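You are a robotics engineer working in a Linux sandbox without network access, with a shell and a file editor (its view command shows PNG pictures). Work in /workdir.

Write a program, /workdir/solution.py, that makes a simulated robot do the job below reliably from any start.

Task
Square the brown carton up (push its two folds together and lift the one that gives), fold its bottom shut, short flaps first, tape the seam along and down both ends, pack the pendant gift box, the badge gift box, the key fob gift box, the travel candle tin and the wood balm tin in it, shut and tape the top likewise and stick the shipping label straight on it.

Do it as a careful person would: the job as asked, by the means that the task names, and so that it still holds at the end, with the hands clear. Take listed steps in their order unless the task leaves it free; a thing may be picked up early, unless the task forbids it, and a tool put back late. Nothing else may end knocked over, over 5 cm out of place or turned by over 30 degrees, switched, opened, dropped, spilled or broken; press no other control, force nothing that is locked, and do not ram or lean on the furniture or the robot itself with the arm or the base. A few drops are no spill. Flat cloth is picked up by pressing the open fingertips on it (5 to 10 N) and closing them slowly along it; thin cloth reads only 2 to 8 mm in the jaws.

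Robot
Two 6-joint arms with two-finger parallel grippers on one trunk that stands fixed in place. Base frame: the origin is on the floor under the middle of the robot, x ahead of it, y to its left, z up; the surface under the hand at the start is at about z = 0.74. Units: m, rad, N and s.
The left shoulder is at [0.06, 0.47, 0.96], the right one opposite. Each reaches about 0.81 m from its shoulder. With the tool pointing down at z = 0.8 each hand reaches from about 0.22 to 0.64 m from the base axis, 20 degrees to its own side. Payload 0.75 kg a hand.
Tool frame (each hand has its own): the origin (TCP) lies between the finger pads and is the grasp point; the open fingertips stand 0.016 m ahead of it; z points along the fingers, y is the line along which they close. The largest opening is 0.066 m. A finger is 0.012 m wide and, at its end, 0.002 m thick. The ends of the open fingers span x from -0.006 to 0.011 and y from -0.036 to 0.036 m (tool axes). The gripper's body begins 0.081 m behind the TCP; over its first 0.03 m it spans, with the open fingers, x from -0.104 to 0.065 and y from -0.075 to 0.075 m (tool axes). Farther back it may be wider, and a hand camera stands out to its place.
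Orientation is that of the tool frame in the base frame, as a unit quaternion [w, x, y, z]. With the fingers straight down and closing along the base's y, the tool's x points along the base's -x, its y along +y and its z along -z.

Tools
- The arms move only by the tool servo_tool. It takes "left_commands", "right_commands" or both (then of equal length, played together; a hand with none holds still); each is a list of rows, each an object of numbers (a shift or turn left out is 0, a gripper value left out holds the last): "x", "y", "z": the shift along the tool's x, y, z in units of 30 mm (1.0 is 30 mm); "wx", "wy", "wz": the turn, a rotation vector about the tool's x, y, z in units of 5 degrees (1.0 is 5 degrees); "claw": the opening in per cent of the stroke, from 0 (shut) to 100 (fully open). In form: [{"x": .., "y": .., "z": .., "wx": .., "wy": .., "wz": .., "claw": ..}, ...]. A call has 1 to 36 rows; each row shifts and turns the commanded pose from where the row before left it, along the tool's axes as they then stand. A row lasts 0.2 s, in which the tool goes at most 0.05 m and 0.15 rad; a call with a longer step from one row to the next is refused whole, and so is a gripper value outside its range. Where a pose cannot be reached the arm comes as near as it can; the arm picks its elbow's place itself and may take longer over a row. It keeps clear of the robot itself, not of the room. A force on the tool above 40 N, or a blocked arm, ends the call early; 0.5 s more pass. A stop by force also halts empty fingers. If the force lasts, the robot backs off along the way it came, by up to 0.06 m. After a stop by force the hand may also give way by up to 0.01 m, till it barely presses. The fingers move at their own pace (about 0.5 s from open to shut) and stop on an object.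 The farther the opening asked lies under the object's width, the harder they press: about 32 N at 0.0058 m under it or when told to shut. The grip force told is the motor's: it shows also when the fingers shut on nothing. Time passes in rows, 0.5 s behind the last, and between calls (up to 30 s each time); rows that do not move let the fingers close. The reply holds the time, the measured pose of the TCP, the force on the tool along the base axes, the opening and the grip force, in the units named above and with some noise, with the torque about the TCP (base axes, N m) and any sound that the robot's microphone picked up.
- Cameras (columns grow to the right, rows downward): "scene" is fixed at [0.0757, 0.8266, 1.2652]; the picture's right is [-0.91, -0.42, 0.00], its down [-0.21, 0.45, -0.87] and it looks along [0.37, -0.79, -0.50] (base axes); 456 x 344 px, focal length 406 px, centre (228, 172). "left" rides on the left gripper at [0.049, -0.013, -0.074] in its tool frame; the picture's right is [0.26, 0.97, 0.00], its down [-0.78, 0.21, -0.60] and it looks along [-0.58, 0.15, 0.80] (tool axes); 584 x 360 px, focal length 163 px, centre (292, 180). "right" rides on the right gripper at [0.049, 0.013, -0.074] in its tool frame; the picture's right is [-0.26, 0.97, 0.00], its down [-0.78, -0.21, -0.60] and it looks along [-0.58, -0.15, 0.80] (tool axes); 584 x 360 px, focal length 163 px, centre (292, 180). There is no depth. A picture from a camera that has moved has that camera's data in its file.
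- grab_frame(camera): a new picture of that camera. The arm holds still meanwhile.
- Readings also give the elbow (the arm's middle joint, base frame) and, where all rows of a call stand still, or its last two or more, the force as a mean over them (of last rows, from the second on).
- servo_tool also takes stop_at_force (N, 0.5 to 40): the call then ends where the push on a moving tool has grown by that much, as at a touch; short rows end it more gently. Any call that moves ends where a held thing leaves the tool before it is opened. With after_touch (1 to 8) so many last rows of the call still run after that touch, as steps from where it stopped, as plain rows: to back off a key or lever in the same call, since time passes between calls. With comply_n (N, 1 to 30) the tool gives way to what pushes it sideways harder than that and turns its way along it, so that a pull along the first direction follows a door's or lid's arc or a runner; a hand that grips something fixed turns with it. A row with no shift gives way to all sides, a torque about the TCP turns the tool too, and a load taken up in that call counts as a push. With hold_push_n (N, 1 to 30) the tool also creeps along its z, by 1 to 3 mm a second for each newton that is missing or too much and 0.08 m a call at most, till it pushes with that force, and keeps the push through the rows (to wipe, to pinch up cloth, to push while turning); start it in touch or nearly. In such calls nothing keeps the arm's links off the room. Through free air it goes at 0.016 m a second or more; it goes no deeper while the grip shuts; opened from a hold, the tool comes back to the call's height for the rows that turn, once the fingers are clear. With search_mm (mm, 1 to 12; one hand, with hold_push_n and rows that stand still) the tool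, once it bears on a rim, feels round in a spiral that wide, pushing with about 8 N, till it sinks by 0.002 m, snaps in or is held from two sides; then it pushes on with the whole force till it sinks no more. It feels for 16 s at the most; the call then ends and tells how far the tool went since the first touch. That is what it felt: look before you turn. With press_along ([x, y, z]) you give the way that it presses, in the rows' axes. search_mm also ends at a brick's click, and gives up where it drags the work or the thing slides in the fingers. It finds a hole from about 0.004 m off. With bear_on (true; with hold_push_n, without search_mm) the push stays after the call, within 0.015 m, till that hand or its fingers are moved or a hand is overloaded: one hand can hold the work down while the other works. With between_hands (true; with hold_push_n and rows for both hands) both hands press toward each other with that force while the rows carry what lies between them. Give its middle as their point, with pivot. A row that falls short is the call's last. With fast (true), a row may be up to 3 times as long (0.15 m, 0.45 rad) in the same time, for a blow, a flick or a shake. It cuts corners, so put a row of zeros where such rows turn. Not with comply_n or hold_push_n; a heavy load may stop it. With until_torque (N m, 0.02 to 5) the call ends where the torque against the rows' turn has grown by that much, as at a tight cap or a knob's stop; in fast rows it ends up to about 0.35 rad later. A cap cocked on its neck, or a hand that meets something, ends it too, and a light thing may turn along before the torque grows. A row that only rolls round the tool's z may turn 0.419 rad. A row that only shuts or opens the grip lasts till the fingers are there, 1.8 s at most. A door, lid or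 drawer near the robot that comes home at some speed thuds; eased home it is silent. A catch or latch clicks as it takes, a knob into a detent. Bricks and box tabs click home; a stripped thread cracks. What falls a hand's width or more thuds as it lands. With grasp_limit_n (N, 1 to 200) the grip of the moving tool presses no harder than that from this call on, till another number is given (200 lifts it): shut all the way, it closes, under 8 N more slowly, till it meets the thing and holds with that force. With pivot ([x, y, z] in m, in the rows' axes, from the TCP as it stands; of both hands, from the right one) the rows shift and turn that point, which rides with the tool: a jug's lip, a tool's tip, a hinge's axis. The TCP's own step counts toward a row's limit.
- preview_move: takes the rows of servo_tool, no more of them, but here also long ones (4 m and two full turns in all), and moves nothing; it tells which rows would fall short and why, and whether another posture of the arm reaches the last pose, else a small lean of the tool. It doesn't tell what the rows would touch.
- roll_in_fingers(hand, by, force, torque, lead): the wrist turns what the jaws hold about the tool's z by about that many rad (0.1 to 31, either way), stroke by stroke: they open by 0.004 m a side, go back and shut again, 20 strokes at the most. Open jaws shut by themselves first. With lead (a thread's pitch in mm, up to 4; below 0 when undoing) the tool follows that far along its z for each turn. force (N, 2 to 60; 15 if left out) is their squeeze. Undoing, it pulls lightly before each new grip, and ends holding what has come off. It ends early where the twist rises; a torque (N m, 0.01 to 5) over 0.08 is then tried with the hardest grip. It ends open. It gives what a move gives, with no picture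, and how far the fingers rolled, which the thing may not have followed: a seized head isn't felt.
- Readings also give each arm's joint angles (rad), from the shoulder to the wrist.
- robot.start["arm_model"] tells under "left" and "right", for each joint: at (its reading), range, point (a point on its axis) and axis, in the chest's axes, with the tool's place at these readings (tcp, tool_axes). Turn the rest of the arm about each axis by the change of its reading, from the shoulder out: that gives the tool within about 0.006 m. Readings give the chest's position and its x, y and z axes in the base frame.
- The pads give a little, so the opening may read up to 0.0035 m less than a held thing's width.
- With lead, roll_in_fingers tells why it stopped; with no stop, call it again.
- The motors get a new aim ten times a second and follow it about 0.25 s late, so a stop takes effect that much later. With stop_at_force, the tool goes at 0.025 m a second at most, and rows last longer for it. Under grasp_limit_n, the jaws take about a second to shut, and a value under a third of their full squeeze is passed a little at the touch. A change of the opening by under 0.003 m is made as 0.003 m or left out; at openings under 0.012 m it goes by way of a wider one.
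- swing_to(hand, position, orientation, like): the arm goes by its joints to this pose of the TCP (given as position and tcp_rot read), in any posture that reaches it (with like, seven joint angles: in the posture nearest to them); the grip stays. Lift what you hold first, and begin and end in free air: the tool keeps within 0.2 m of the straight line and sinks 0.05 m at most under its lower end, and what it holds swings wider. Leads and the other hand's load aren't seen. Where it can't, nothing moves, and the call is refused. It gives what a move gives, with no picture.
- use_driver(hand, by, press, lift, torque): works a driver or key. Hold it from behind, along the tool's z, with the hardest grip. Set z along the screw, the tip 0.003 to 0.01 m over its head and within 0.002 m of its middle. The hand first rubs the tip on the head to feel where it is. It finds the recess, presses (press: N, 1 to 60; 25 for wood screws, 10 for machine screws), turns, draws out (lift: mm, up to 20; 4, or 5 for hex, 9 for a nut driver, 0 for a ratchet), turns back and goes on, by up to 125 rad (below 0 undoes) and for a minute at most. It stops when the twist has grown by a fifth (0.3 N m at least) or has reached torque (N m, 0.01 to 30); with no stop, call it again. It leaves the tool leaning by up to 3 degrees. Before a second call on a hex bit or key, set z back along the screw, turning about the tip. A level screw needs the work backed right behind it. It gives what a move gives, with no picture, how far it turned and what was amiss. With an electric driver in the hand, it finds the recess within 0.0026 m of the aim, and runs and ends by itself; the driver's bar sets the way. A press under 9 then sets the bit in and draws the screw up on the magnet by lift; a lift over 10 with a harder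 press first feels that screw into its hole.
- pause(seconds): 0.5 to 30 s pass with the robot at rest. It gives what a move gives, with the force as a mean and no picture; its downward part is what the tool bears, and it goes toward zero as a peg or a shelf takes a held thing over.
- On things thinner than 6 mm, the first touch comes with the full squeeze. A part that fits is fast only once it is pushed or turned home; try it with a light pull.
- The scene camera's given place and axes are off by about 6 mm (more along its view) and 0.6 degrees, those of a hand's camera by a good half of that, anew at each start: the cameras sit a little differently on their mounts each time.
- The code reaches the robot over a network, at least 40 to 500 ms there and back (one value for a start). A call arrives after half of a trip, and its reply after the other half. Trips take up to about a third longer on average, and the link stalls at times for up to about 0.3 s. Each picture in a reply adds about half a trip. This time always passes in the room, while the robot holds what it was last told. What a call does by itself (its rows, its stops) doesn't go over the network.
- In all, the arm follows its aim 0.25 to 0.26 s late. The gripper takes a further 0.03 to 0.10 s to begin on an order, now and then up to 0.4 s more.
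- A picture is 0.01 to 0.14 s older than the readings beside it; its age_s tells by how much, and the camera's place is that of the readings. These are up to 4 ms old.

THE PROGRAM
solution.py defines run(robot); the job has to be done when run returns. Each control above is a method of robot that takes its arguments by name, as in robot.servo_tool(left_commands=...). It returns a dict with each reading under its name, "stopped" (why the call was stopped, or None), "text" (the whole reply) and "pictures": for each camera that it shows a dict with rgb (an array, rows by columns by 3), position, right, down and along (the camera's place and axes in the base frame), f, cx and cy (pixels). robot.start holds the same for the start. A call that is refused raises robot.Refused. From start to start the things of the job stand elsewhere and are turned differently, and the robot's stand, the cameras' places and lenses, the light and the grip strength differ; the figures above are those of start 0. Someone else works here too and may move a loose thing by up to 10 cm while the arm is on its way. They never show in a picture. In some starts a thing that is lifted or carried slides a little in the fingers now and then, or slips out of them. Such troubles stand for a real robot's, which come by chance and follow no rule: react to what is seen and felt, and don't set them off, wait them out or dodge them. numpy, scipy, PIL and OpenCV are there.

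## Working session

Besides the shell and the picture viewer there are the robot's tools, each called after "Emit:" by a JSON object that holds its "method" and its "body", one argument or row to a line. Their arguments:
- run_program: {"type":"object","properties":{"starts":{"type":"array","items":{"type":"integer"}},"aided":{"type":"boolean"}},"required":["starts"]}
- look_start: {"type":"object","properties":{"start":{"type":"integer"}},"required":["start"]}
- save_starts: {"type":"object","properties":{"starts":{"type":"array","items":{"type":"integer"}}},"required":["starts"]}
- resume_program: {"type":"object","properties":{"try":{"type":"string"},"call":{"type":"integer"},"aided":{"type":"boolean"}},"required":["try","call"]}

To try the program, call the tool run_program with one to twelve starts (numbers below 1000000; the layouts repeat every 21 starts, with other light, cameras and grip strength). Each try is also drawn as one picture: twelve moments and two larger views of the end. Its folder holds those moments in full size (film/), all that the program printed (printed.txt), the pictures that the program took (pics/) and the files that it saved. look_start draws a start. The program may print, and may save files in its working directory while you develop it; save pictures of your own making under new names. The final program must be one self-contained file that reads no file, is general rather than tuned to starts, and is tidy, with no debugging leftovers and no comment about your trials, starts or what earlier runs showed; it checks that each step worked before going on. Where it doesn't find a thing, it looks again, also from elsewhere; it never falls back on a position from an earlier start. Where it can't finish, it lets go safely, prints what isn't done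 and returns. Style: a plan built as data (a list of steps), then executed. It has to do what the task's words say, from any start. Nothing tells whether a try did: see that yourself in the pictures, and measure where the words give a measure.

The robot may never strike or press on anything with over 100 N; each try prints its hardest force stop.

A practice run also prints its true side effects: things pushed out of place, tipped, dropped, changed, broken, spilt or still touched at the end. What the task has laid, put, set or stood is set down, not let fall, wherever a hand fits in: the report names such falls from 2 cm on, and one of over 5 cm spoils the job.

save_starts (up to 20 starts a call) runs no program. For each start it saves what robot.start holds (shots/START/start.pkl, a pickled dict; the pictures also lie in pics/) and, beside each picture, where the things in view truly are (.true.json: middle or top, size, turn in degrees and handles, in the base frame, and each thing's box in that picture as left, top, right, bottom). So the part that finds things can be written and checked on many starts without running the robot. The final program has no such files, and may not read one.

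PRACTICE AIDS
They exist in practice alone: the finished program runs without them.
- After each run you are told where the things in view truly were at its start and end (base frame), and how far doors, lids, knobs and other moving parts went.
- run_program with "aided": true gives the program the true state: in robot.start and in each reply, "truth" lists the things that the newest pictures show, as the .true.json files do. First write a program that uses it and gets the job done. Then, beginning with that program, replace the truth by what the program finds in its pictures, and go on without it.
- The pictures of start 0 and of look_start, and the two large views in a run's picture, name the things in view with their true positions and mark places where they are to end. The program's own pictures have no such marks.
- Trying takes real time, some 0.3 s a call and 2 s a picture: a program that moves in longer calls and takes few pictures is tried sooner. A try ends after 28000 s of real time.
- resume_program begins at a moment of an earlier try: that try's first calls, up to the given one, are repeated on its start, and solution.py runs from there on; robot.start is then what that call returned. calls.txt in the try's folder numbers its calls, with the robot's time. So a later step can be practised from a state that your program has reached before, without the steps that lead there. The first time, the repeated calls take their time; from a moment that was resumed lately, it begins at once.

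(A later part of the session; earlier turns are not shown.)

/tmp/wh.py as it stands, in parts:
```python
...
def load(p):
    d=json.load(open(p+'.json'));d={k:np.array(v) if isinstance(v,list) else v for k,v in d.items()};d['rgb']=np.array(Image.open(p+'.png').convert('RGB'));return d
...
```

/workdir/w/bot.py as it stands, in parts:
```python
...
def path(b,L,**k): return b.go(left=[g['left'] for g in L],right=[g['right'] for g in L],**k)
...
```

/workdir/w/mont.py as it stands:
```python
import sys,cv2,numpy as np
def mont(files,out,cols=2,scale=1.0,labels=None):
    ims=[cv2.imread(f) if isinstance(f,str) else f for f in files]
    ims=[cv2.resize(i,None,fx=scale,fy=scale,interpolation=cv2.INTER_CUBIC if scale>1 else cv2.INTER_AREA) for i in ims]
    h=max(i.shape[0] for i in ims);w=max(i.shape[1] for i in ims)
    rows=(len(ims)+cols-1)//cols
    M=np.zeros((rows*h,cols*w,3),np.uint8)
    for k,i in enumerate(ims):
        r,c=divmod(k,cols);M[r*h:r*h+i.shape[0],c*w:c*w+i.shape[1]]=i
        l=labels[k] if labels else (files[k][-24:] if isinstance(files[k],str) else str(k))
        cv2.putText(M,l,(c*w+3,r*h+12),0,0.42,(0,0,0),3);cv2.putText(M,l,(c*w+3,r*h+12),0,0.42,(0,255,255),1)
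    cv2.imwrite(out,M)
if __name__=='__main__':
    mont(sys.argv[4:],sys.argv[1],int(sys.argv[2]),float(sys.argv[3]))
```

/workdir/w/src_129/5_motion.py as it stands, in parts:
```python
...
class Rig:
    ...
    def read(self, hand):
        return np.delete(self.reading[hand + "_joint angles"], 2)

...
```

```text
truly, at the end (base frame, m): brown carton middle [0.463, -0.026, 0.792], turned -43.0 degrees; shipping label middle [0.435, -0.062, 0.845], turned -132.0 degrees; red tape gun middle [0.451, -0.281, 0.769], turned 4.0 degrees; label feeder middle [0.566, 0.34, 0.777], turned -90.0 degrees; brown carton back wall middle [0.362, -0.142, 0.792], turned to 92.2 degrees (shut 90.0, open 0.0); brown carton back top flap middle [0.388, -0.114, 0.843], turned to 90.4 degrees (shut 90.0, open 0.0); brown carton right wall middle [0.494, -0.161, 0.792], turned to 87.8 degrees (shut 90.0, open 0.0); brown carton front top flap middle [0.437, -0.054, 0.843], turned to 90.6 degrees (shut 90.0, open 0.0); brown carton left top flap middle [0.359, -0.032, 0.831], turned to 102.2 degrees (shut 90.0, open 0.0)
truly, parts that move: brown carton back bottom flap turns from 90 (shut) to 0 (open) degrees: 0 at the start, 0 to 90.6 on the way, 90 at the end; brown carton back wall turns from 90 (shut) to 0 (open) degrees: 178 at the start, 45 to 178 on the way, 92.2 at the end; brown carton front bottom flap turns from 90 (shut) to 0 (open) degrees: 0 at the start, 0 to 90.5 on the way, 90 at the end; brown carton left bottom flap turns from 90 (shut) to 0 (open) degrees: 0 at the start, 0 to 172 on the way, 95.2 at the end; brown carton left wall turns from 90 (shut) to 0 (open) degrees: 2 at the start, 2 to 135 on the way, 87.8 at the end; brown carton left top flap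 turns from 90 (shut) to 0 (open) degrees: 0 at the start, 0 to 172 on the way, 102.2 at the end; brown carton back top flap turns from 90 (shut) to 0 (open) degrees: 0 at the start, -79.5 to 90.7 on the way, 90.4 at the end; brown carton front top flap turns from 90 (shut) to 0 (open) degrees: 0 at the start, -77.6 to 90.7 on the way, 90.6 at the end
Could not pack the badge gift box: the badge gift box has slipped from the hand.
Could not pack the badge gift box: the badge gift box has slipped from the hand.
Could not fold the top's short flaps: a short flap is not in the jaws.
The carton is packed, taped and labelled.

start 252: the program ran to its end; ended at 1386 s after 750 calls; force stops 0; side effects: none; picture: runs/129_start252/film.png
truly, at the start (base frame, m): brown carton middle [0.369, 0.123, 0.742], turned -97.0 degrees; pendant gift box middle [0.305, 0.301, 0.753], turned -88.0 degrees; brown carton inside top [0.325, 0.128, 0.818], turned -97.0 degrees; badge gift box middle [0.337, 0.39, 0.756], turned -115.0 degrees; key fob gift box middle [0.374, 0.298, 0.751], turned -90.0 degrees; travel candle tin middle [0.453, 0.42, 0.759], turned -74.0 degrees; wood balm tin middle [0.322, -0.409, 0.752], turned -76.0 degrees; shipping label middle [0.559, 0.384, 0.815], turned -76.0 degrees; brown carton back bottom flap middle [0.262, -0.015, 0.751], turned to 0.0 degrees (shut 90.0, open 0.0); brown carton back wall middle [0.35, -0.026, 0.751], turned to 178.0 degrees (shut 90.0, open 0.0); brown carton front bottom flap middle [0.281, 0.133, 0.742], turned to 0.0 degrees (shut 90.0, open 0.0); brown carton left bottom flap middle [0.289, 0.168, 0.748], turned to 0.0 degrees (shut 90.0, open 0.0); brown carton back top flap middle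 [0.439, -0.037, 0.751], turned to 0.0 degrees (shut 90.0, open 0.0); brown carton left wall middle [0.373, 0.157, 0.748], turned to 2.0 degrees (shut 90.0, open 0.0); brown carton front top flap middle [0.457, 0.112, 0.742], turned to 0.0 degrees (shut 90.0, open 0.0); brown carton left top flap middle [0.457, 0.147, 0.748], turned to 0.0 degrees (shut 90.0, open 0.0)
truly, at the end (base frame, m): brown carton middle [0.463, -0.023, 0.792], turned -43.0 degrees; shipping label middle [0.436, -0.06, 0.845], turned -133.0 degrees; red tape gun middle [0.456, -0.283, 0.769], turned 5.0 degrees; label feeder middle [0.584, 0.39, 0.777], turned -76.0 degrees; brown carton back wall middle [0.363, -0.14, 0.792], turned to 92.6 degrees (shut 90.0, open 0.0); brown carton back top flap middle [0.389, -0.112, 0.843], turned to 90.3 degrees (shut 90.0, open 0.0); brown carton right wall middle [0.495, -0.158, 0.792], turned to 87.4 degrees (shut 90.0, open 0.0); brown carton front top flap middle [0.437, -0.051, 0.843], turned to 90.5 degrees (shut 90.0, open 0.0); brown carton left top flap middle [0.36, -0.03, 0.834], turned to 98.3 degrees (shut 90.0, open 0.0)
truly, parts that move: brown carton back bottom flap turns from 90 (shut) to 0 (open) degrees: 0 at the start, 0 to 90.5 on the way, 90 at the end; brown carton back wall turns from 90 (shut) to 0 (open) degrees: 178 at the start, 45 to 178 on the way, 92.6 at the end; brown carton front bottom flap turns from 90 (shut) to 0 (open) degrees: 0 at the start, 0 to 90.5 on the way, 90.1 at the end; brown carton left bottom flap turns from 90 (shut) to 0 (open) degrees: 0 at the start, 0 to 172 on the way, 94.6 at the end; brown carton back top flap turns from 90 (shut) to 0 (open) degrees: 0 at the start, -80 to 90.6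 on the way, 90.3 at the end; brown carton left wall turns from 90 (shut) to 0 (open) degrees: 2 at the start, 2 to 135 on the way, 87.4 at the end; brown carton front top flap turns from 90 (shut) to 0 (open) degrees: 0 at the start, -75.2 to 90.5 on the way, 90.5 at the end; brown carton left top flap turns from 90 (shut) to 0 (open) degrees: 0 at the start, 0 to 172 on the way, 98.3 at the end
The carton is packed, taped and labelled.

start 253: the program ran to its end; ended at 1632 s after 936 calls; force stops 0; side effects: none; picture: runs/129_start253/film.png
truly, at the start (base frame, m): brown carton middle [0.396, 0.104, 0.742], turned -77.0 degrees; pendant gift box middle [0.313, 0.293, 0.753], turned -87.0 degrees; brown carton inside top [0.353, 0.094, 0.818], turned -77.0 degrees; badge gift box middle [0.294, 0.399, 0.756], turned -114.0 degrees; key fob gift box middle [0.428, 0.289, 0.751], turned -84.0 degrees; travel candle tin middle [0.387, 0.386, 0.759], turned -90.0 degrees; wood balm tin middle [0.414, -0.441, 0.752], turned -93.0 degrees; shipping label middle [0.516, 0.389, 0.815], turned -98.0 degrees; brown carton back bottom flap middle [0.345, -0.062, 0.751], turned to 0.0 degrees (shut 90.0, open 0.0); brown carton front bottom flap middle [0.31, 0.084, 0.742], turned to 0.0 degrees (shut 90.0, open 0.0); brown carton left bottom flap middle [0.306, 0.119, 0.748], turned to 0.0 degrees (shut 90.0, open 0.0); brown carton back wall middle [0.431, -0.041, 0.751], turned to 178.0 degrees (shut 90.0, open 0.0); brown carton left wall middle [0.388, 0.139, 0.748], turned to 2.0 degrees (shut 90.0, open 0.0); brown carton left top flap middle [0.471, 0.158, 0.748], turned to 0.0 degrees (shut 90.0, open 0.0); brown carton back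 top flap middle [0.518, -0.021, 0.751], turned to 0.0 degrees (shut 90.0, open 0.0); label feeder middle [0.542, 0.386, 0.777], turned -98.0 degrees
truly, at the end (base frame, m): brown carton middle [0.458, -0.024, 0.792], turned -43.0 degrees; shipping label middle [0.429, -0.06, 0.845], turned -133.0 degrees; label feeder middle [0.542, 0.386, 0.777], turned -98.0 degrees; red tape gun middle [0.455, -0.273, 0.769], turned 8.0 degrees; brown carton back wall middle [0.357, -0.14, 0.792], turned to 92.6 degrees (shut 90.0, open 0.0); brown carton back top flap middle [0.383, -0.112, 0.843], turned to 90.2 degrees (shut 90.0, open 0.0); brown carton front top flap middle [0.432, -0.052, 0.843], turned to 90.5 degrees (shut 90.0, open 0.0); brown carton left top flap middle [0.355, -0.03, 0.834], turned to 98.3 degrees (shut 90.0, open 0.0)
truly, parts that move: brown carton back bottom flap turns from 90 (shut) to 0 (open) degrees: 0 at the start, 0 to 90.6 on the way, 90.4 at the end; brown carton front bottom flap turns from 90 (shut) to 0 (open) degrees: 0 at the start, 0 to 90.6 on the way, 90.2 at the end; brown carton left bottom flap turns from 90 (shut) to 0 (open) degrees: 0 at the start, 0 to 172 on the way, 94.7 at the end; brown carton back wall turns from 90 (shut) to 0 (open) degrees: 178 at the start, 45 to 178 on the way, 92.6 at the end; brown carton left wall turns from 90 (shut) to 0 (open) degrees: 2 at the start, 2 to 135 on the way, 87.4 at the end; brown carton left top flap turns from 90 (shut) to 0 (open) degrees: 0 at the start, 0 to 172 on the way, 98.3 at the end; brown carton back top flap turns from 90 (shut) to 0 (open) degrees: 0 at the start, -79.2 to 90.5 on the way, 90.2 at the end; brown carton front top flap turns from 90 (shut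) to 0 (open) degrees: 0 at the start, -77.5 to 90.5 on the way, 90.5 at the end
Could not pack the wood balm tin: the wood balm tin has been moved.
Could not lay the label on: the label is not where it is expected.
The carton is packed, taped and labelled.

start 254: the program ran to its end; ended at 1073 s after 750 calls; force stops 0; side effects: none; picture: runs/129_start254/film.png
truly, at the start (base frame, m): brown carton middle [0.48, 0.103, 0.742], turned -115.0 degrees; pendant gift box middle [0.355, 0.309, 0.753], turned -100.0 degrees; brown carton inside top [0.44, 0.122, 0.818], turned -115.0 degrees; badge gift box middle [0.441, 0.414, 0.756], turned -115.0 degrees; key fob gift box middle [0.484, 0.3, 0.751], turned -106.0 degrees; travel candle tin middle [0.577, 0.385, 0.759], turned -77.0 degrees; wood balm tin middle [0.595, -0.412, 0.752], turned -123.0 degrees; shipping label middle [0.675, 0.254, 0.815], turned -87.0 degrees; brown carton back bottom flap middle [0.336, 0.005, 0.751], turned to 0.0 degrees (shut 90.0, open 0.0); brown carton back wall middle [0.416, -0.033, 0.751], turned to 178.0 degrees (shut 90.0, open 0.0); brown carton left bottom flap middle [0.419, 0.171, 0.748], turned to 0.0 degrees (shut 90.0, open 0.0); brown carton back top flap middle [0.496, -0.071, 0.751], turned to 0.0 degrees (shut 90.0, open 0.0); brown carton front bottom flap middle [0.4, 0.141, 0.742], turned to 0.0 degrees (shut 90.0, open 0.0); brown carton left wall middle [0.496, 0.135, 0.748], turned to 2.0 degrees (shut 90.0, open 0.0); brown carton front top flap middle [0.561, 0.065, 0.742], turned to 0.0 degrees (shut 90.0, open 0.0); brown carton left top flap middle [0.572, 0.098, 0.748], turned to 0.0 degrees (shut 90.0, open 0.0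)
truly, at the end (base frame, m): brown carton middle [0.455, -0.031, 0.792], turned -44.0 degrees; shipping label middle [0.426, -0.069, 0.845], turned -133.0 degrees; red tape gun middle [0.5, -0.283, 0.769], turned 5.0 degrees; brown carton back top flap middle [0.379, -0.119, 0.843], turned to 90.4 degrees (shut 90.0, open 0.0); brown carton back wall middle [0.352, -0.146, 0.792], turned to 92.6 degrees (shut 90.0, open 0.0); brown carton right wall middle [0.483, -0.167, 0.792], turned to 87.4 degrees (shut 90.0, open 0.0); brown carton front top flap middle [0.428, -0.059, 0.843], turned to 90.4 degrees (shut 90.0, open 0.0); brown carton left top flap middle [0.352, -0.036, 0.835], turned to 95.8 degrees (shut 90.0, open 0.0)
truly, parts that move: brown carton back bottom flap turns from 90 (shut) to 0 (open) degrees: 0 at the start, -0.1 to 90.5 on the way, 90 at the end; brown carton back wall turns from 90 (shut) to 0 (open) degrees: 178 at the start, 45 to 178 on the way, 92.6 at the end; brown carton left bottom flap turns from 90 (shut) to 0 (open) degrees: 0 at the start, 0 to 172 on the way, 93.6 at the end; brown carton back top flap turns from 90 (shut) to 0 (open) degrees: 0 at the start, -80.4 to 90.5 on the way, 90.4 at the end; brown carton front bottom flap turns from 90 (shut) to 0 (open) degrees: 0 at the start, -0.1 to 90.5 on the way, 90.2 at the end; brown carton left wall turns from 90 (shut) to 0 (open) degrees: 2 at the start, 2 to 135 on the way, 87.4 at the end; brown carton front top flap turns from 90 (shut) to 0 (open) degrees: 0 at the start, -75.2 to 90.5 on the way, 90.4 at the end; brown carton left top flap turns from 90 (shut) to 0 (open) degrees: 0 at the start, 0 to 172 on the way, 95.8 at the end
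The carton is packed, taped and labelled.

start 255: the program ran to its end; ended at 1185 s after 804 calls; force stops 0; side effects: none; picture: runs/129_start255/film.png
truly, at the start (base frame, m): brown carton middle [0.391, 0.121, 0.742], turned -74.0 degrees; pendant gift box middle [0.346, 0.309, 0.753], turned -72.0 degrees; brown carton inside top [0.349, 0.109, 0.818], turned -74.0 degrees; badge gift box middle [0.292, 0.403, 0.756], turned -103.0 degrees; key fob gift box middle [0.441, 0.336, 0.751], turned -98.0 degrees; travel candle tin middle [0.418, 0.423, 0.759], turned -100.0 degrees; wood balm tin middle [0.551, -0.4, 0.752], turned -93.0 degrees; shipping label middle [0.555, 0.34, 0.815], turned -60.0 degrees; brown carton back bottom flap middle [0.348, -0.047, 0.751], turned to 0.0 degrees (shut 90.0, open 0.0); brown carton back wall middle [0.433, -0.023, 0.751], turned to 178.0 degrees (shut 90.0, open 0.0); brown carton front bottom flap middle [0.306, 0.097, 0.742], turned to 0.0 degrees (shut 90.0, open 0.0); brown carton back top flap middle [0.518, 0.002, 0.751], turned to 0.0 degrees (shut 90.0, open 0.0); brown carton left bottom flap middle [0.3, 0.131, 0.748], turned to 0.0 degrees (shut 90.0, open 0.0); brown carton left wall middle [0.382, 0.155, 0.748], turned to 2.0 degrees (shut 90.0, open 0.0); label feeder middle [0.577, 0.353, 0.777], turned -60.0 degrees; brown carton front top flap middle [0.477, 0.146, 0.742], turned to 0.0 degrees (shut 90.0, open 0.0)
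truly, at the end (base frame, m): brown carton middle [0.46, -0.025, 0.792], turned -44.0 degrees; shipping label middle [0.432, -0.06, 0.845], turned -134.0 degrees; red tape gun middle [0.448, -0.279, 0.769], turned 7.0 degrees; label feeder middle [0.577, 0.353, 0.777], turned -60.0 degrees; brown carton back top flap middle [0.385, -0.113, 0.843], turned to 90.3 degrees (shut 90.0, open 0.0); brown carton back wall middle [0.358, -0.141, 0.792], turned to 92.6 degrees (shut 90.0, open 0.0); brown carton right top flap middle [0.462, -0.135, 0.834], turned to 97.6 degrees (shut 90.0, open 0.0); brown carton right wall middle [0.49, -0.16, 0.792], turned to 87.4 degrees (shut 90.0, open 0.0); brown carton front top flap middle [0.433, -0.053, 0.843], turned to 90.5 degrees (shut 90.0, open 0.0); brown carton left top flap middle [0.357, -0.031, 0.835], turned to 96.3 degrees (shut 90.0, open 0.0)
truly, parts that move: brown carton back bottom flap turns from 90 (shut) to 0 (open) degrees: 0 at the start, 0 to 90.6 on the way, 90 at the end; brown carton back wall turns from 90 (shut) to 0 (open) degrees: 178 at the start, 45 to 178 on the way, 92.6 at the end; brown carton front bottom flap turns from 90 (shut) to 0 (open) degrees: 0 at the start, 0 to 90.5 on the way, 90.1 at the end; brown carton back top flap turns from 90 (shut) to 0 (open) degrees: 0 at the start, -79.4 to 90.6 on the way, 90.3 at the end; brown carton left bottom flap turns from 90 (shut) to 0 (open) degrees: 0 at the start, 0 to 172 on the way, 93.3 at the end; brown carton left wall turns from 90 (shut) to 0 (open) degrees: 2 at the start, 2 to 135 on the way, 87.4 at the end; brown carton front top flap turns from 90 (shut) to 0 (open) degrees: 0 at the start, -72.5 to 90.5 on the way, 90.5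 at the end; brown carton left top flap turns from 90 (shut) to 0 (open) degrees: 0 at the start, 0 to 172 on the way, 96.3 at the end
The carton is packed, taped and labelled.

start 264: the program ran to its end; ended at 1090 s after 752 calls; force stops 0; side effects: none; picture: runs/129_start264/film.png
truly, at the start (base frame, m): brown carton middle [0.425, 0.105, 0.742], turned -90.0 degrees; pendant gift box middle [0.31, 0.295, 0.753], turned -86.0 degrees; brown carton inside top [0.38, 0.105, 0.818], turned -90.0 degrees; badge gift box middle [0.315, 0.39, 0.756], turned -96.0 degrees; key fob gift box middle [0.395, 0.3, 0.751], turned -93.0 degrees; travel candle tin middle [0.405, 0.4, 0.759], turned -90.0 degrees; wood balm tin middle [0.435, -0.39, 0.752], turned -90.0 degrees; shipping label middle [0.54, 0.34, 0.815], turned -90.0 degrees; label feeder middle [0.566, 0.34, 0.777], turned -90.0 degrees; brown carton back bottom flap middle [0.336, -0.045, 0.751], turned to 0.0 degrees (shut 90.0, open 0.0); brown carton back wall middle [0.425, -0.045, 0.751], turned to 178.0 degrees (shut 90.0, open 0.0); brown carton left wall middle [0.425, 0.14, 0.748], turned to 2.0 degrees (shut 90.0, open 0.0); brown carton front bottom flap middle [0.336, 0.105, 0.742], turned to 0.0 degrees (shut 90.0, open 0.0); brown carton left top flap middle [0.51, 0.14, 0.748], turned to 0.0 degrees (shut 90.0, open 0.0); brown carton left bottom flap middle [0.34, 0.14, 0.748], turned to 0.0 degrees (shut 90.0, open 0.0); brown carton back top flap middle [0.514, -0.045, 0.751], turned to 0.0 degrees (shut 90.0, open 0.0)
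truly, at the end (base frame, m): brown carton middle [0.462, -0.023, 0.792], turned -44.0 degrees; shipping label middle [0.434, -0.06, 0.845], turned -132.0 degrees; red tape gun middle [0.447, -0.277, 0.769], turned 6.0 degrees; label feeder middle [0.566, 0.34, 0.777], turned -90.0 degrees; brown carton back top flap middle [0.386, -0.11, 0.843], turned to 90.3 degrees (shut 90.0, open 0.0); brown carton back wall middle [0.36, -0.138, 0.792], turned to 92.5 degrees (shut 90.0, open 0.0); brown carton right wall middle [0.491, -0.159, 0.792], turned to 87.5 degrees (shut 90.0, open 0.0); brown carton front top flap middle [0.435, -0.051, 0.843], turned to 90.5 degrees (shut 90.0, open 0.0); brown carton left top flap middle [0.359, -0.028, 0.834], turned to 97.7 degrees (shut 90.0, open 0.0)
truly, parts that move: brown carton back bottom flap turns from 90 (shut) to 0 (open) degrees: 0 at the start, 0 to 90.5 on the way, 90 at the end; brown carton back wall turns from 90 (shut) to 0 (open) degrees: 178 at the start, 45 to 178 on the way, 92.5 at the end; brown carton left wall turns from 90 (shut) to 0 (open) degrees: 2 at the start, 2 to 135 on the way, 87.5 at the end; brown carton front bottom flap turns from 90 (shut) to 0 (open) degrees: 0 at the start, 0 to 90.5 on the way, 90.2 at the end; brown carton left top flap turns from 90 (shut) to 0 (open) degrees: 0 at the start, 0 to 172 on the way, 97.7 at the end; brown carton left bottom flap turns from 90 (shut) to 0 (open) degrees: 0 at the start, 0 to 172 on the way, 94.2 at the end; brown carton back top flap turns from 90 (shut) to 0 (open) degrees: 0 at the start, -80.3 to 90.5 on the way, 90.3 at the end; brown carton front top flap turns from 90 (shut) to 0 (open) degrees: 0 at the start, -80.5 to 90.6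 on the way, 90.5 at the end
The carton is packed, taped and labelled.
```

```bash
cd /workdir; OMP_NUM_THREADS=1 python3 w/strips.py 129; cat w/ends.py; python3 w/ends.py 129 231 232 233 234 237 243; cp w/a.png w/a1.png; python3 w/ends.py 129 249 252 253 254 255 264; cp w/a.png w/a2.png
```

```text
231 Blast 67/0.61/0.97 | Bfirst 59/0.27/0.96 | Tlast 79/0.46/0.93 | Tfirst 79/0.27/0.95
232 Blast 67/0.48/0.95 | Bfirst 58/0.23/0.88 | Tlast 79/0.40/0.89 | Tfirst 79/0.25/0.88/dark-1.0
233 Blast 69/0.60/0.92 | Bfirst 58/0.27/0.95 | Tlast 79/0.49/0.93 | Tfirst 79/0.23/0.93
234 Blast 67/0.53/0.95 | Bfirst 59/0.26/0.91 | Tlast 79/0.45/0.97 | Tfirst 79/0.26/0.90
237 Blast 67/0.50/0.94 | Bfirst 59/0.24/0.93 | Tlast 79/0.45/0.96 | Tfirst 79/0.27/0.92
243 Blast 67/0.48/0.96 | Bfirst 58/0.25/0.94 | Tlast 79/0.43/0.98 | Tfirst 79/0.26/0.94
249 Blast 67/0.54/0.96 | Bfirst 59/0.25/0.97 | Tlast 79/0.46/0.98 | Tfirst 79/0.28/0.97
252 Blast 68/0.59/0.95 | Bfirst 58/0.25/0.95 | Tlast 79/0.45/0.95 | Tfirst 79/0.28/0.96
253 Blast 68/0.53/0.97 | Bfirst 59/0.25/0.92 | Tlast 79/0.44/0.97 | Tfirst 79/0.24/0.86
254 Blast 68/0.63/0.97 | Bfirst 59/0.25/0.91 | Tlast 79/0.53/0.97 | Tfirst 10/0.22/0.86/dark-1.1
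255 Blast 68/0.54/0.93 | Bfirst 59/0.27/0.92 | Tlast 79/0.44/0.93 | Tfirst 79/0.26/0.93
264 Blast 69/0.46/0.96 | Bfirst 58/0.25/0.94 | Tlast 79/0.42/0.97 | Tfirst 79/0.25/0.87
"""ends.py RUNPREFIX [starts]: per try: last label view, both end views of top tape, both of bottom tape, packed view"""
exec(open('/workdir/w/lib.py').read())
import json
dirs=sorted(glob.glob(f'/workdir/runs/{sys.argv[1]}_*'),key=lambda d:int(d.split('start')[-1]))
if len(sys.argv)>2: dirs=[d for d in dirs if d.split('start')[-1] in sys.argv[2:]]
ims=[];labs=[]
for d in dirs:
    P=[(int(os.path.basename(f).split('_')[0]),os.path.basename(f).split('_')[1][:-5],json.load(open(f)),f[:-5]+'.png') for f in glob.glob(d+'/pics/*.json')];P.sort(key=lambda p:p[:2])
    R=[p for p in P if p[1]=='right'];L=[p for p in P if p[1]=='left']
    # the end views of is_taped: a left picture followed at once by a right one, left camera low and near the carton's left end
    E=[(a,b) for a,b in zip(P,P[1:]) if a[1]=='left' and b[1]=='right' and b[0]==a[0]+1 and a[2]['position'][0]<.3 and a[2]['position'][1]<.12 and abs(b[2]['position'][0]-.5)<.12 and b[2]['position'][1]<-.15]
    top=[e for e in E if e[0][2]['position'][2]<min(x[0][2]['position'][2] for x in E)+.03][-1];bot=[e for e in E if e[0][2]['position'][2]>max(x[0][2]['position'][2] for x in E)-.03][-1]
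    pk=[p for p in R if bot[0][0]<p[0]<top[0][0] and norm(np.subtract(p[2]['position'],(.33,-.02,.94)))<.04 and -.6<p[2]['along'][2]<-.38][-1]
    for p,l in ((bot[0],'bottom'),(bot[1],''),(pk,'packed'),(top[0],'top'),(top[1],''),(R[-1],'label')):
        ims.append(cv2.imread(p[3])[:270,112:472]);labs.append(d.split('start')[-1]+' '+l)
mont(ims,'/workdir/w/a.png',6,.72,labs)
```

View /workdir/w/a1.png

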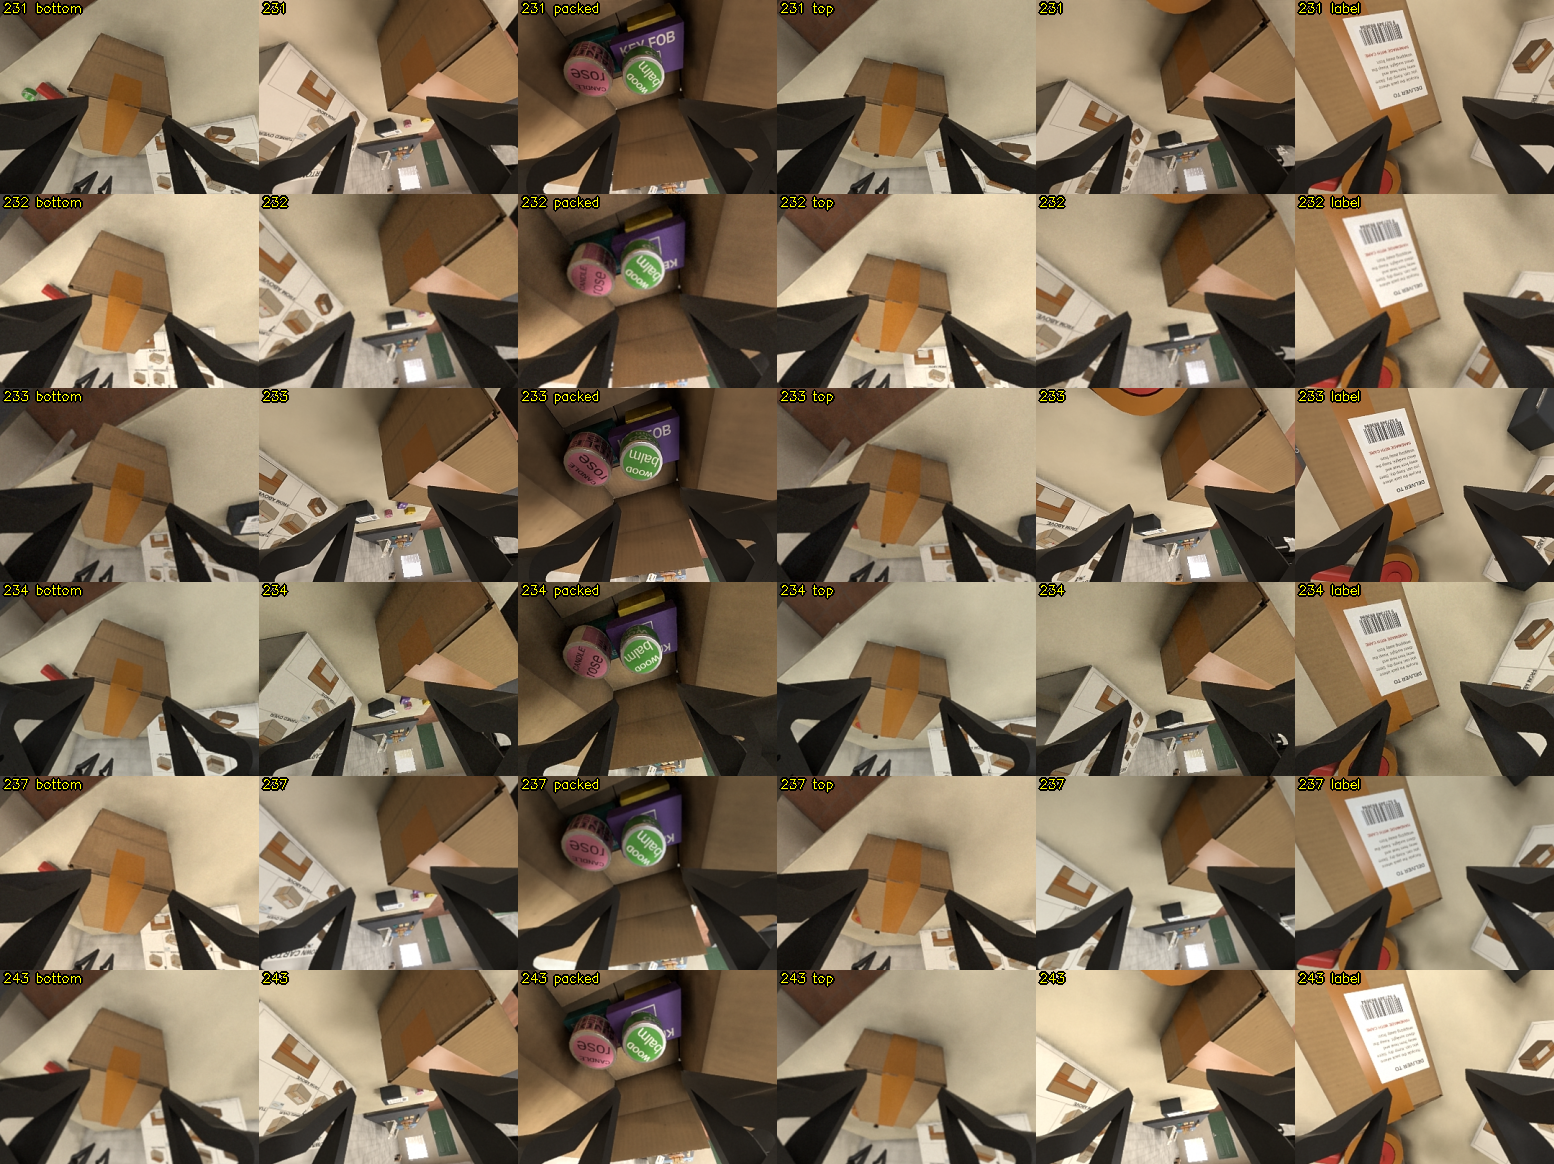

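View /workdir/w/a2.png

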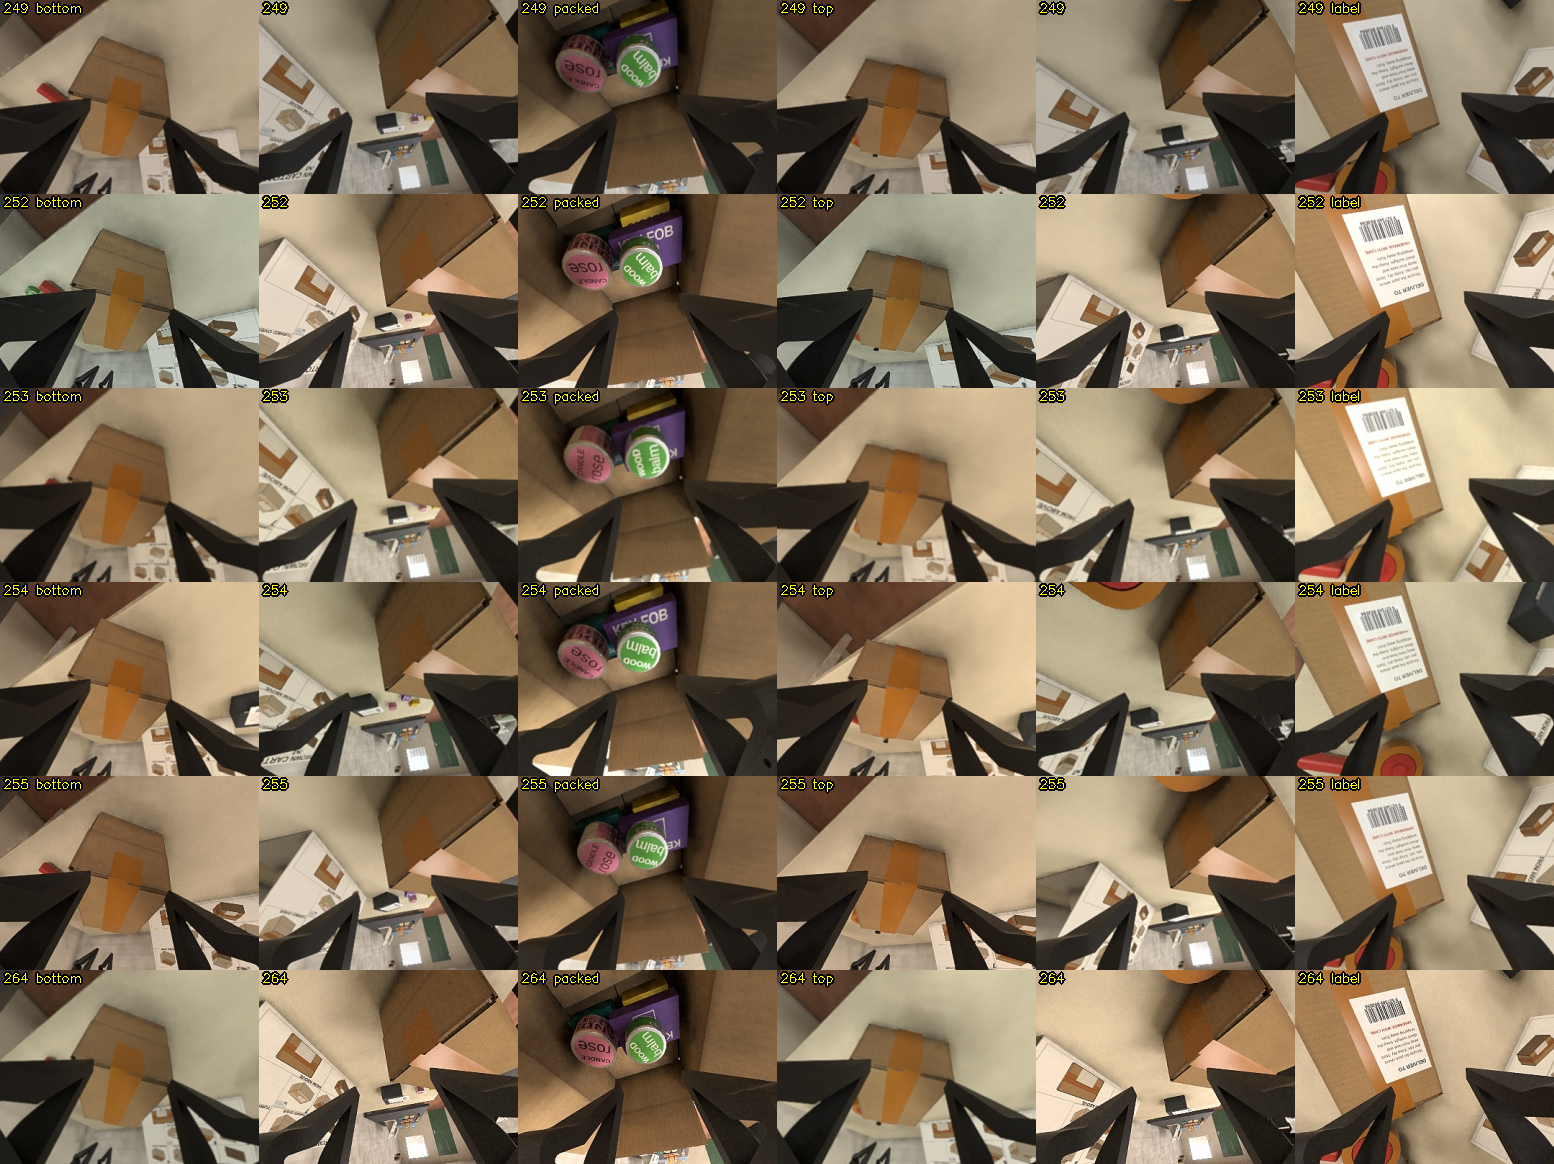

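```bash
cd /workdir; cat > /tmp/chk.py <<'EOF'
exec(open('/workdir/w/lib.py').read())
import json
ims=[];labs=[]
for st in ('254','249','253','232'):
    d='/workdir/runs/129_start'+st
    P=[(int(os.path.basename(f).split('_')[0]),os.path.basename(f).split('_')[1][:-5],json.load(open(f)),f[:-5]+'.png') for f in glob.glob(d+'/pics/*.json')];P.sort(key=lambda p:p[:2])
    R=[p for p in P if p[1]=='right']
    E=[(a,b) for a,b in zip(P,P[1:]) if a[1]=='left' and b[1]=='right' and b[0]==a[0]+1 and a[2]['position'][0]<.3 and a[2]['position'][1]<.12 and abs(b[2]['position'][0]-.5)<.12 and b[2]['position'][1]<-.15]
    top=[e for e in E if e[0][2]['position'][2]<min(x[0][2]['position'][2] for x in E)+.03][-1];bot=[e for e in E if e[0][2]['position'][2]>max(x[0][2]['position'][2] for x in E)-.03][-1]
    pk=[p for p in R if bot[0][0]<p[0]<top[0][0] and norm(np.subtract(p[2]['position'],(.33,-.02,.94)))<.04 and -.6<p[2]['along'][2]<-.38][-1]
    for p,l in ((top[1],'top first wall'),(pk,'packed')):
        im=cv2.imread(p[3])[:240,132:452].astype(float)
        im=np.clip(255*(im/255)**0.6,0,255).astype(np.uint8)
        ims.append(im);labs.append(st+' '+l+' '+str(p[0]))
mont(ims,'/workdir/w/a.png',4,1.2,labs)
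EOF
python3 /tmp/chk.py; cat runs/129_start249/printed.txt; cat runs/129_start253/printed.txt
```

```text
Could not pack the badge gift box: the badge gift box has slipped from the hand.
Could not pack the badge gift box: the badge gift box has slipped from the hand.
Could not fold the top's short flaps: a short flap is not in the jaws.
The carton is packed, taped and labelled.
Could not pack the wood balm tin: the wood balm tin has been moved.
Could not lay the label on: the label is not where it is expected.
The carton is packed, taped and labelled.
```

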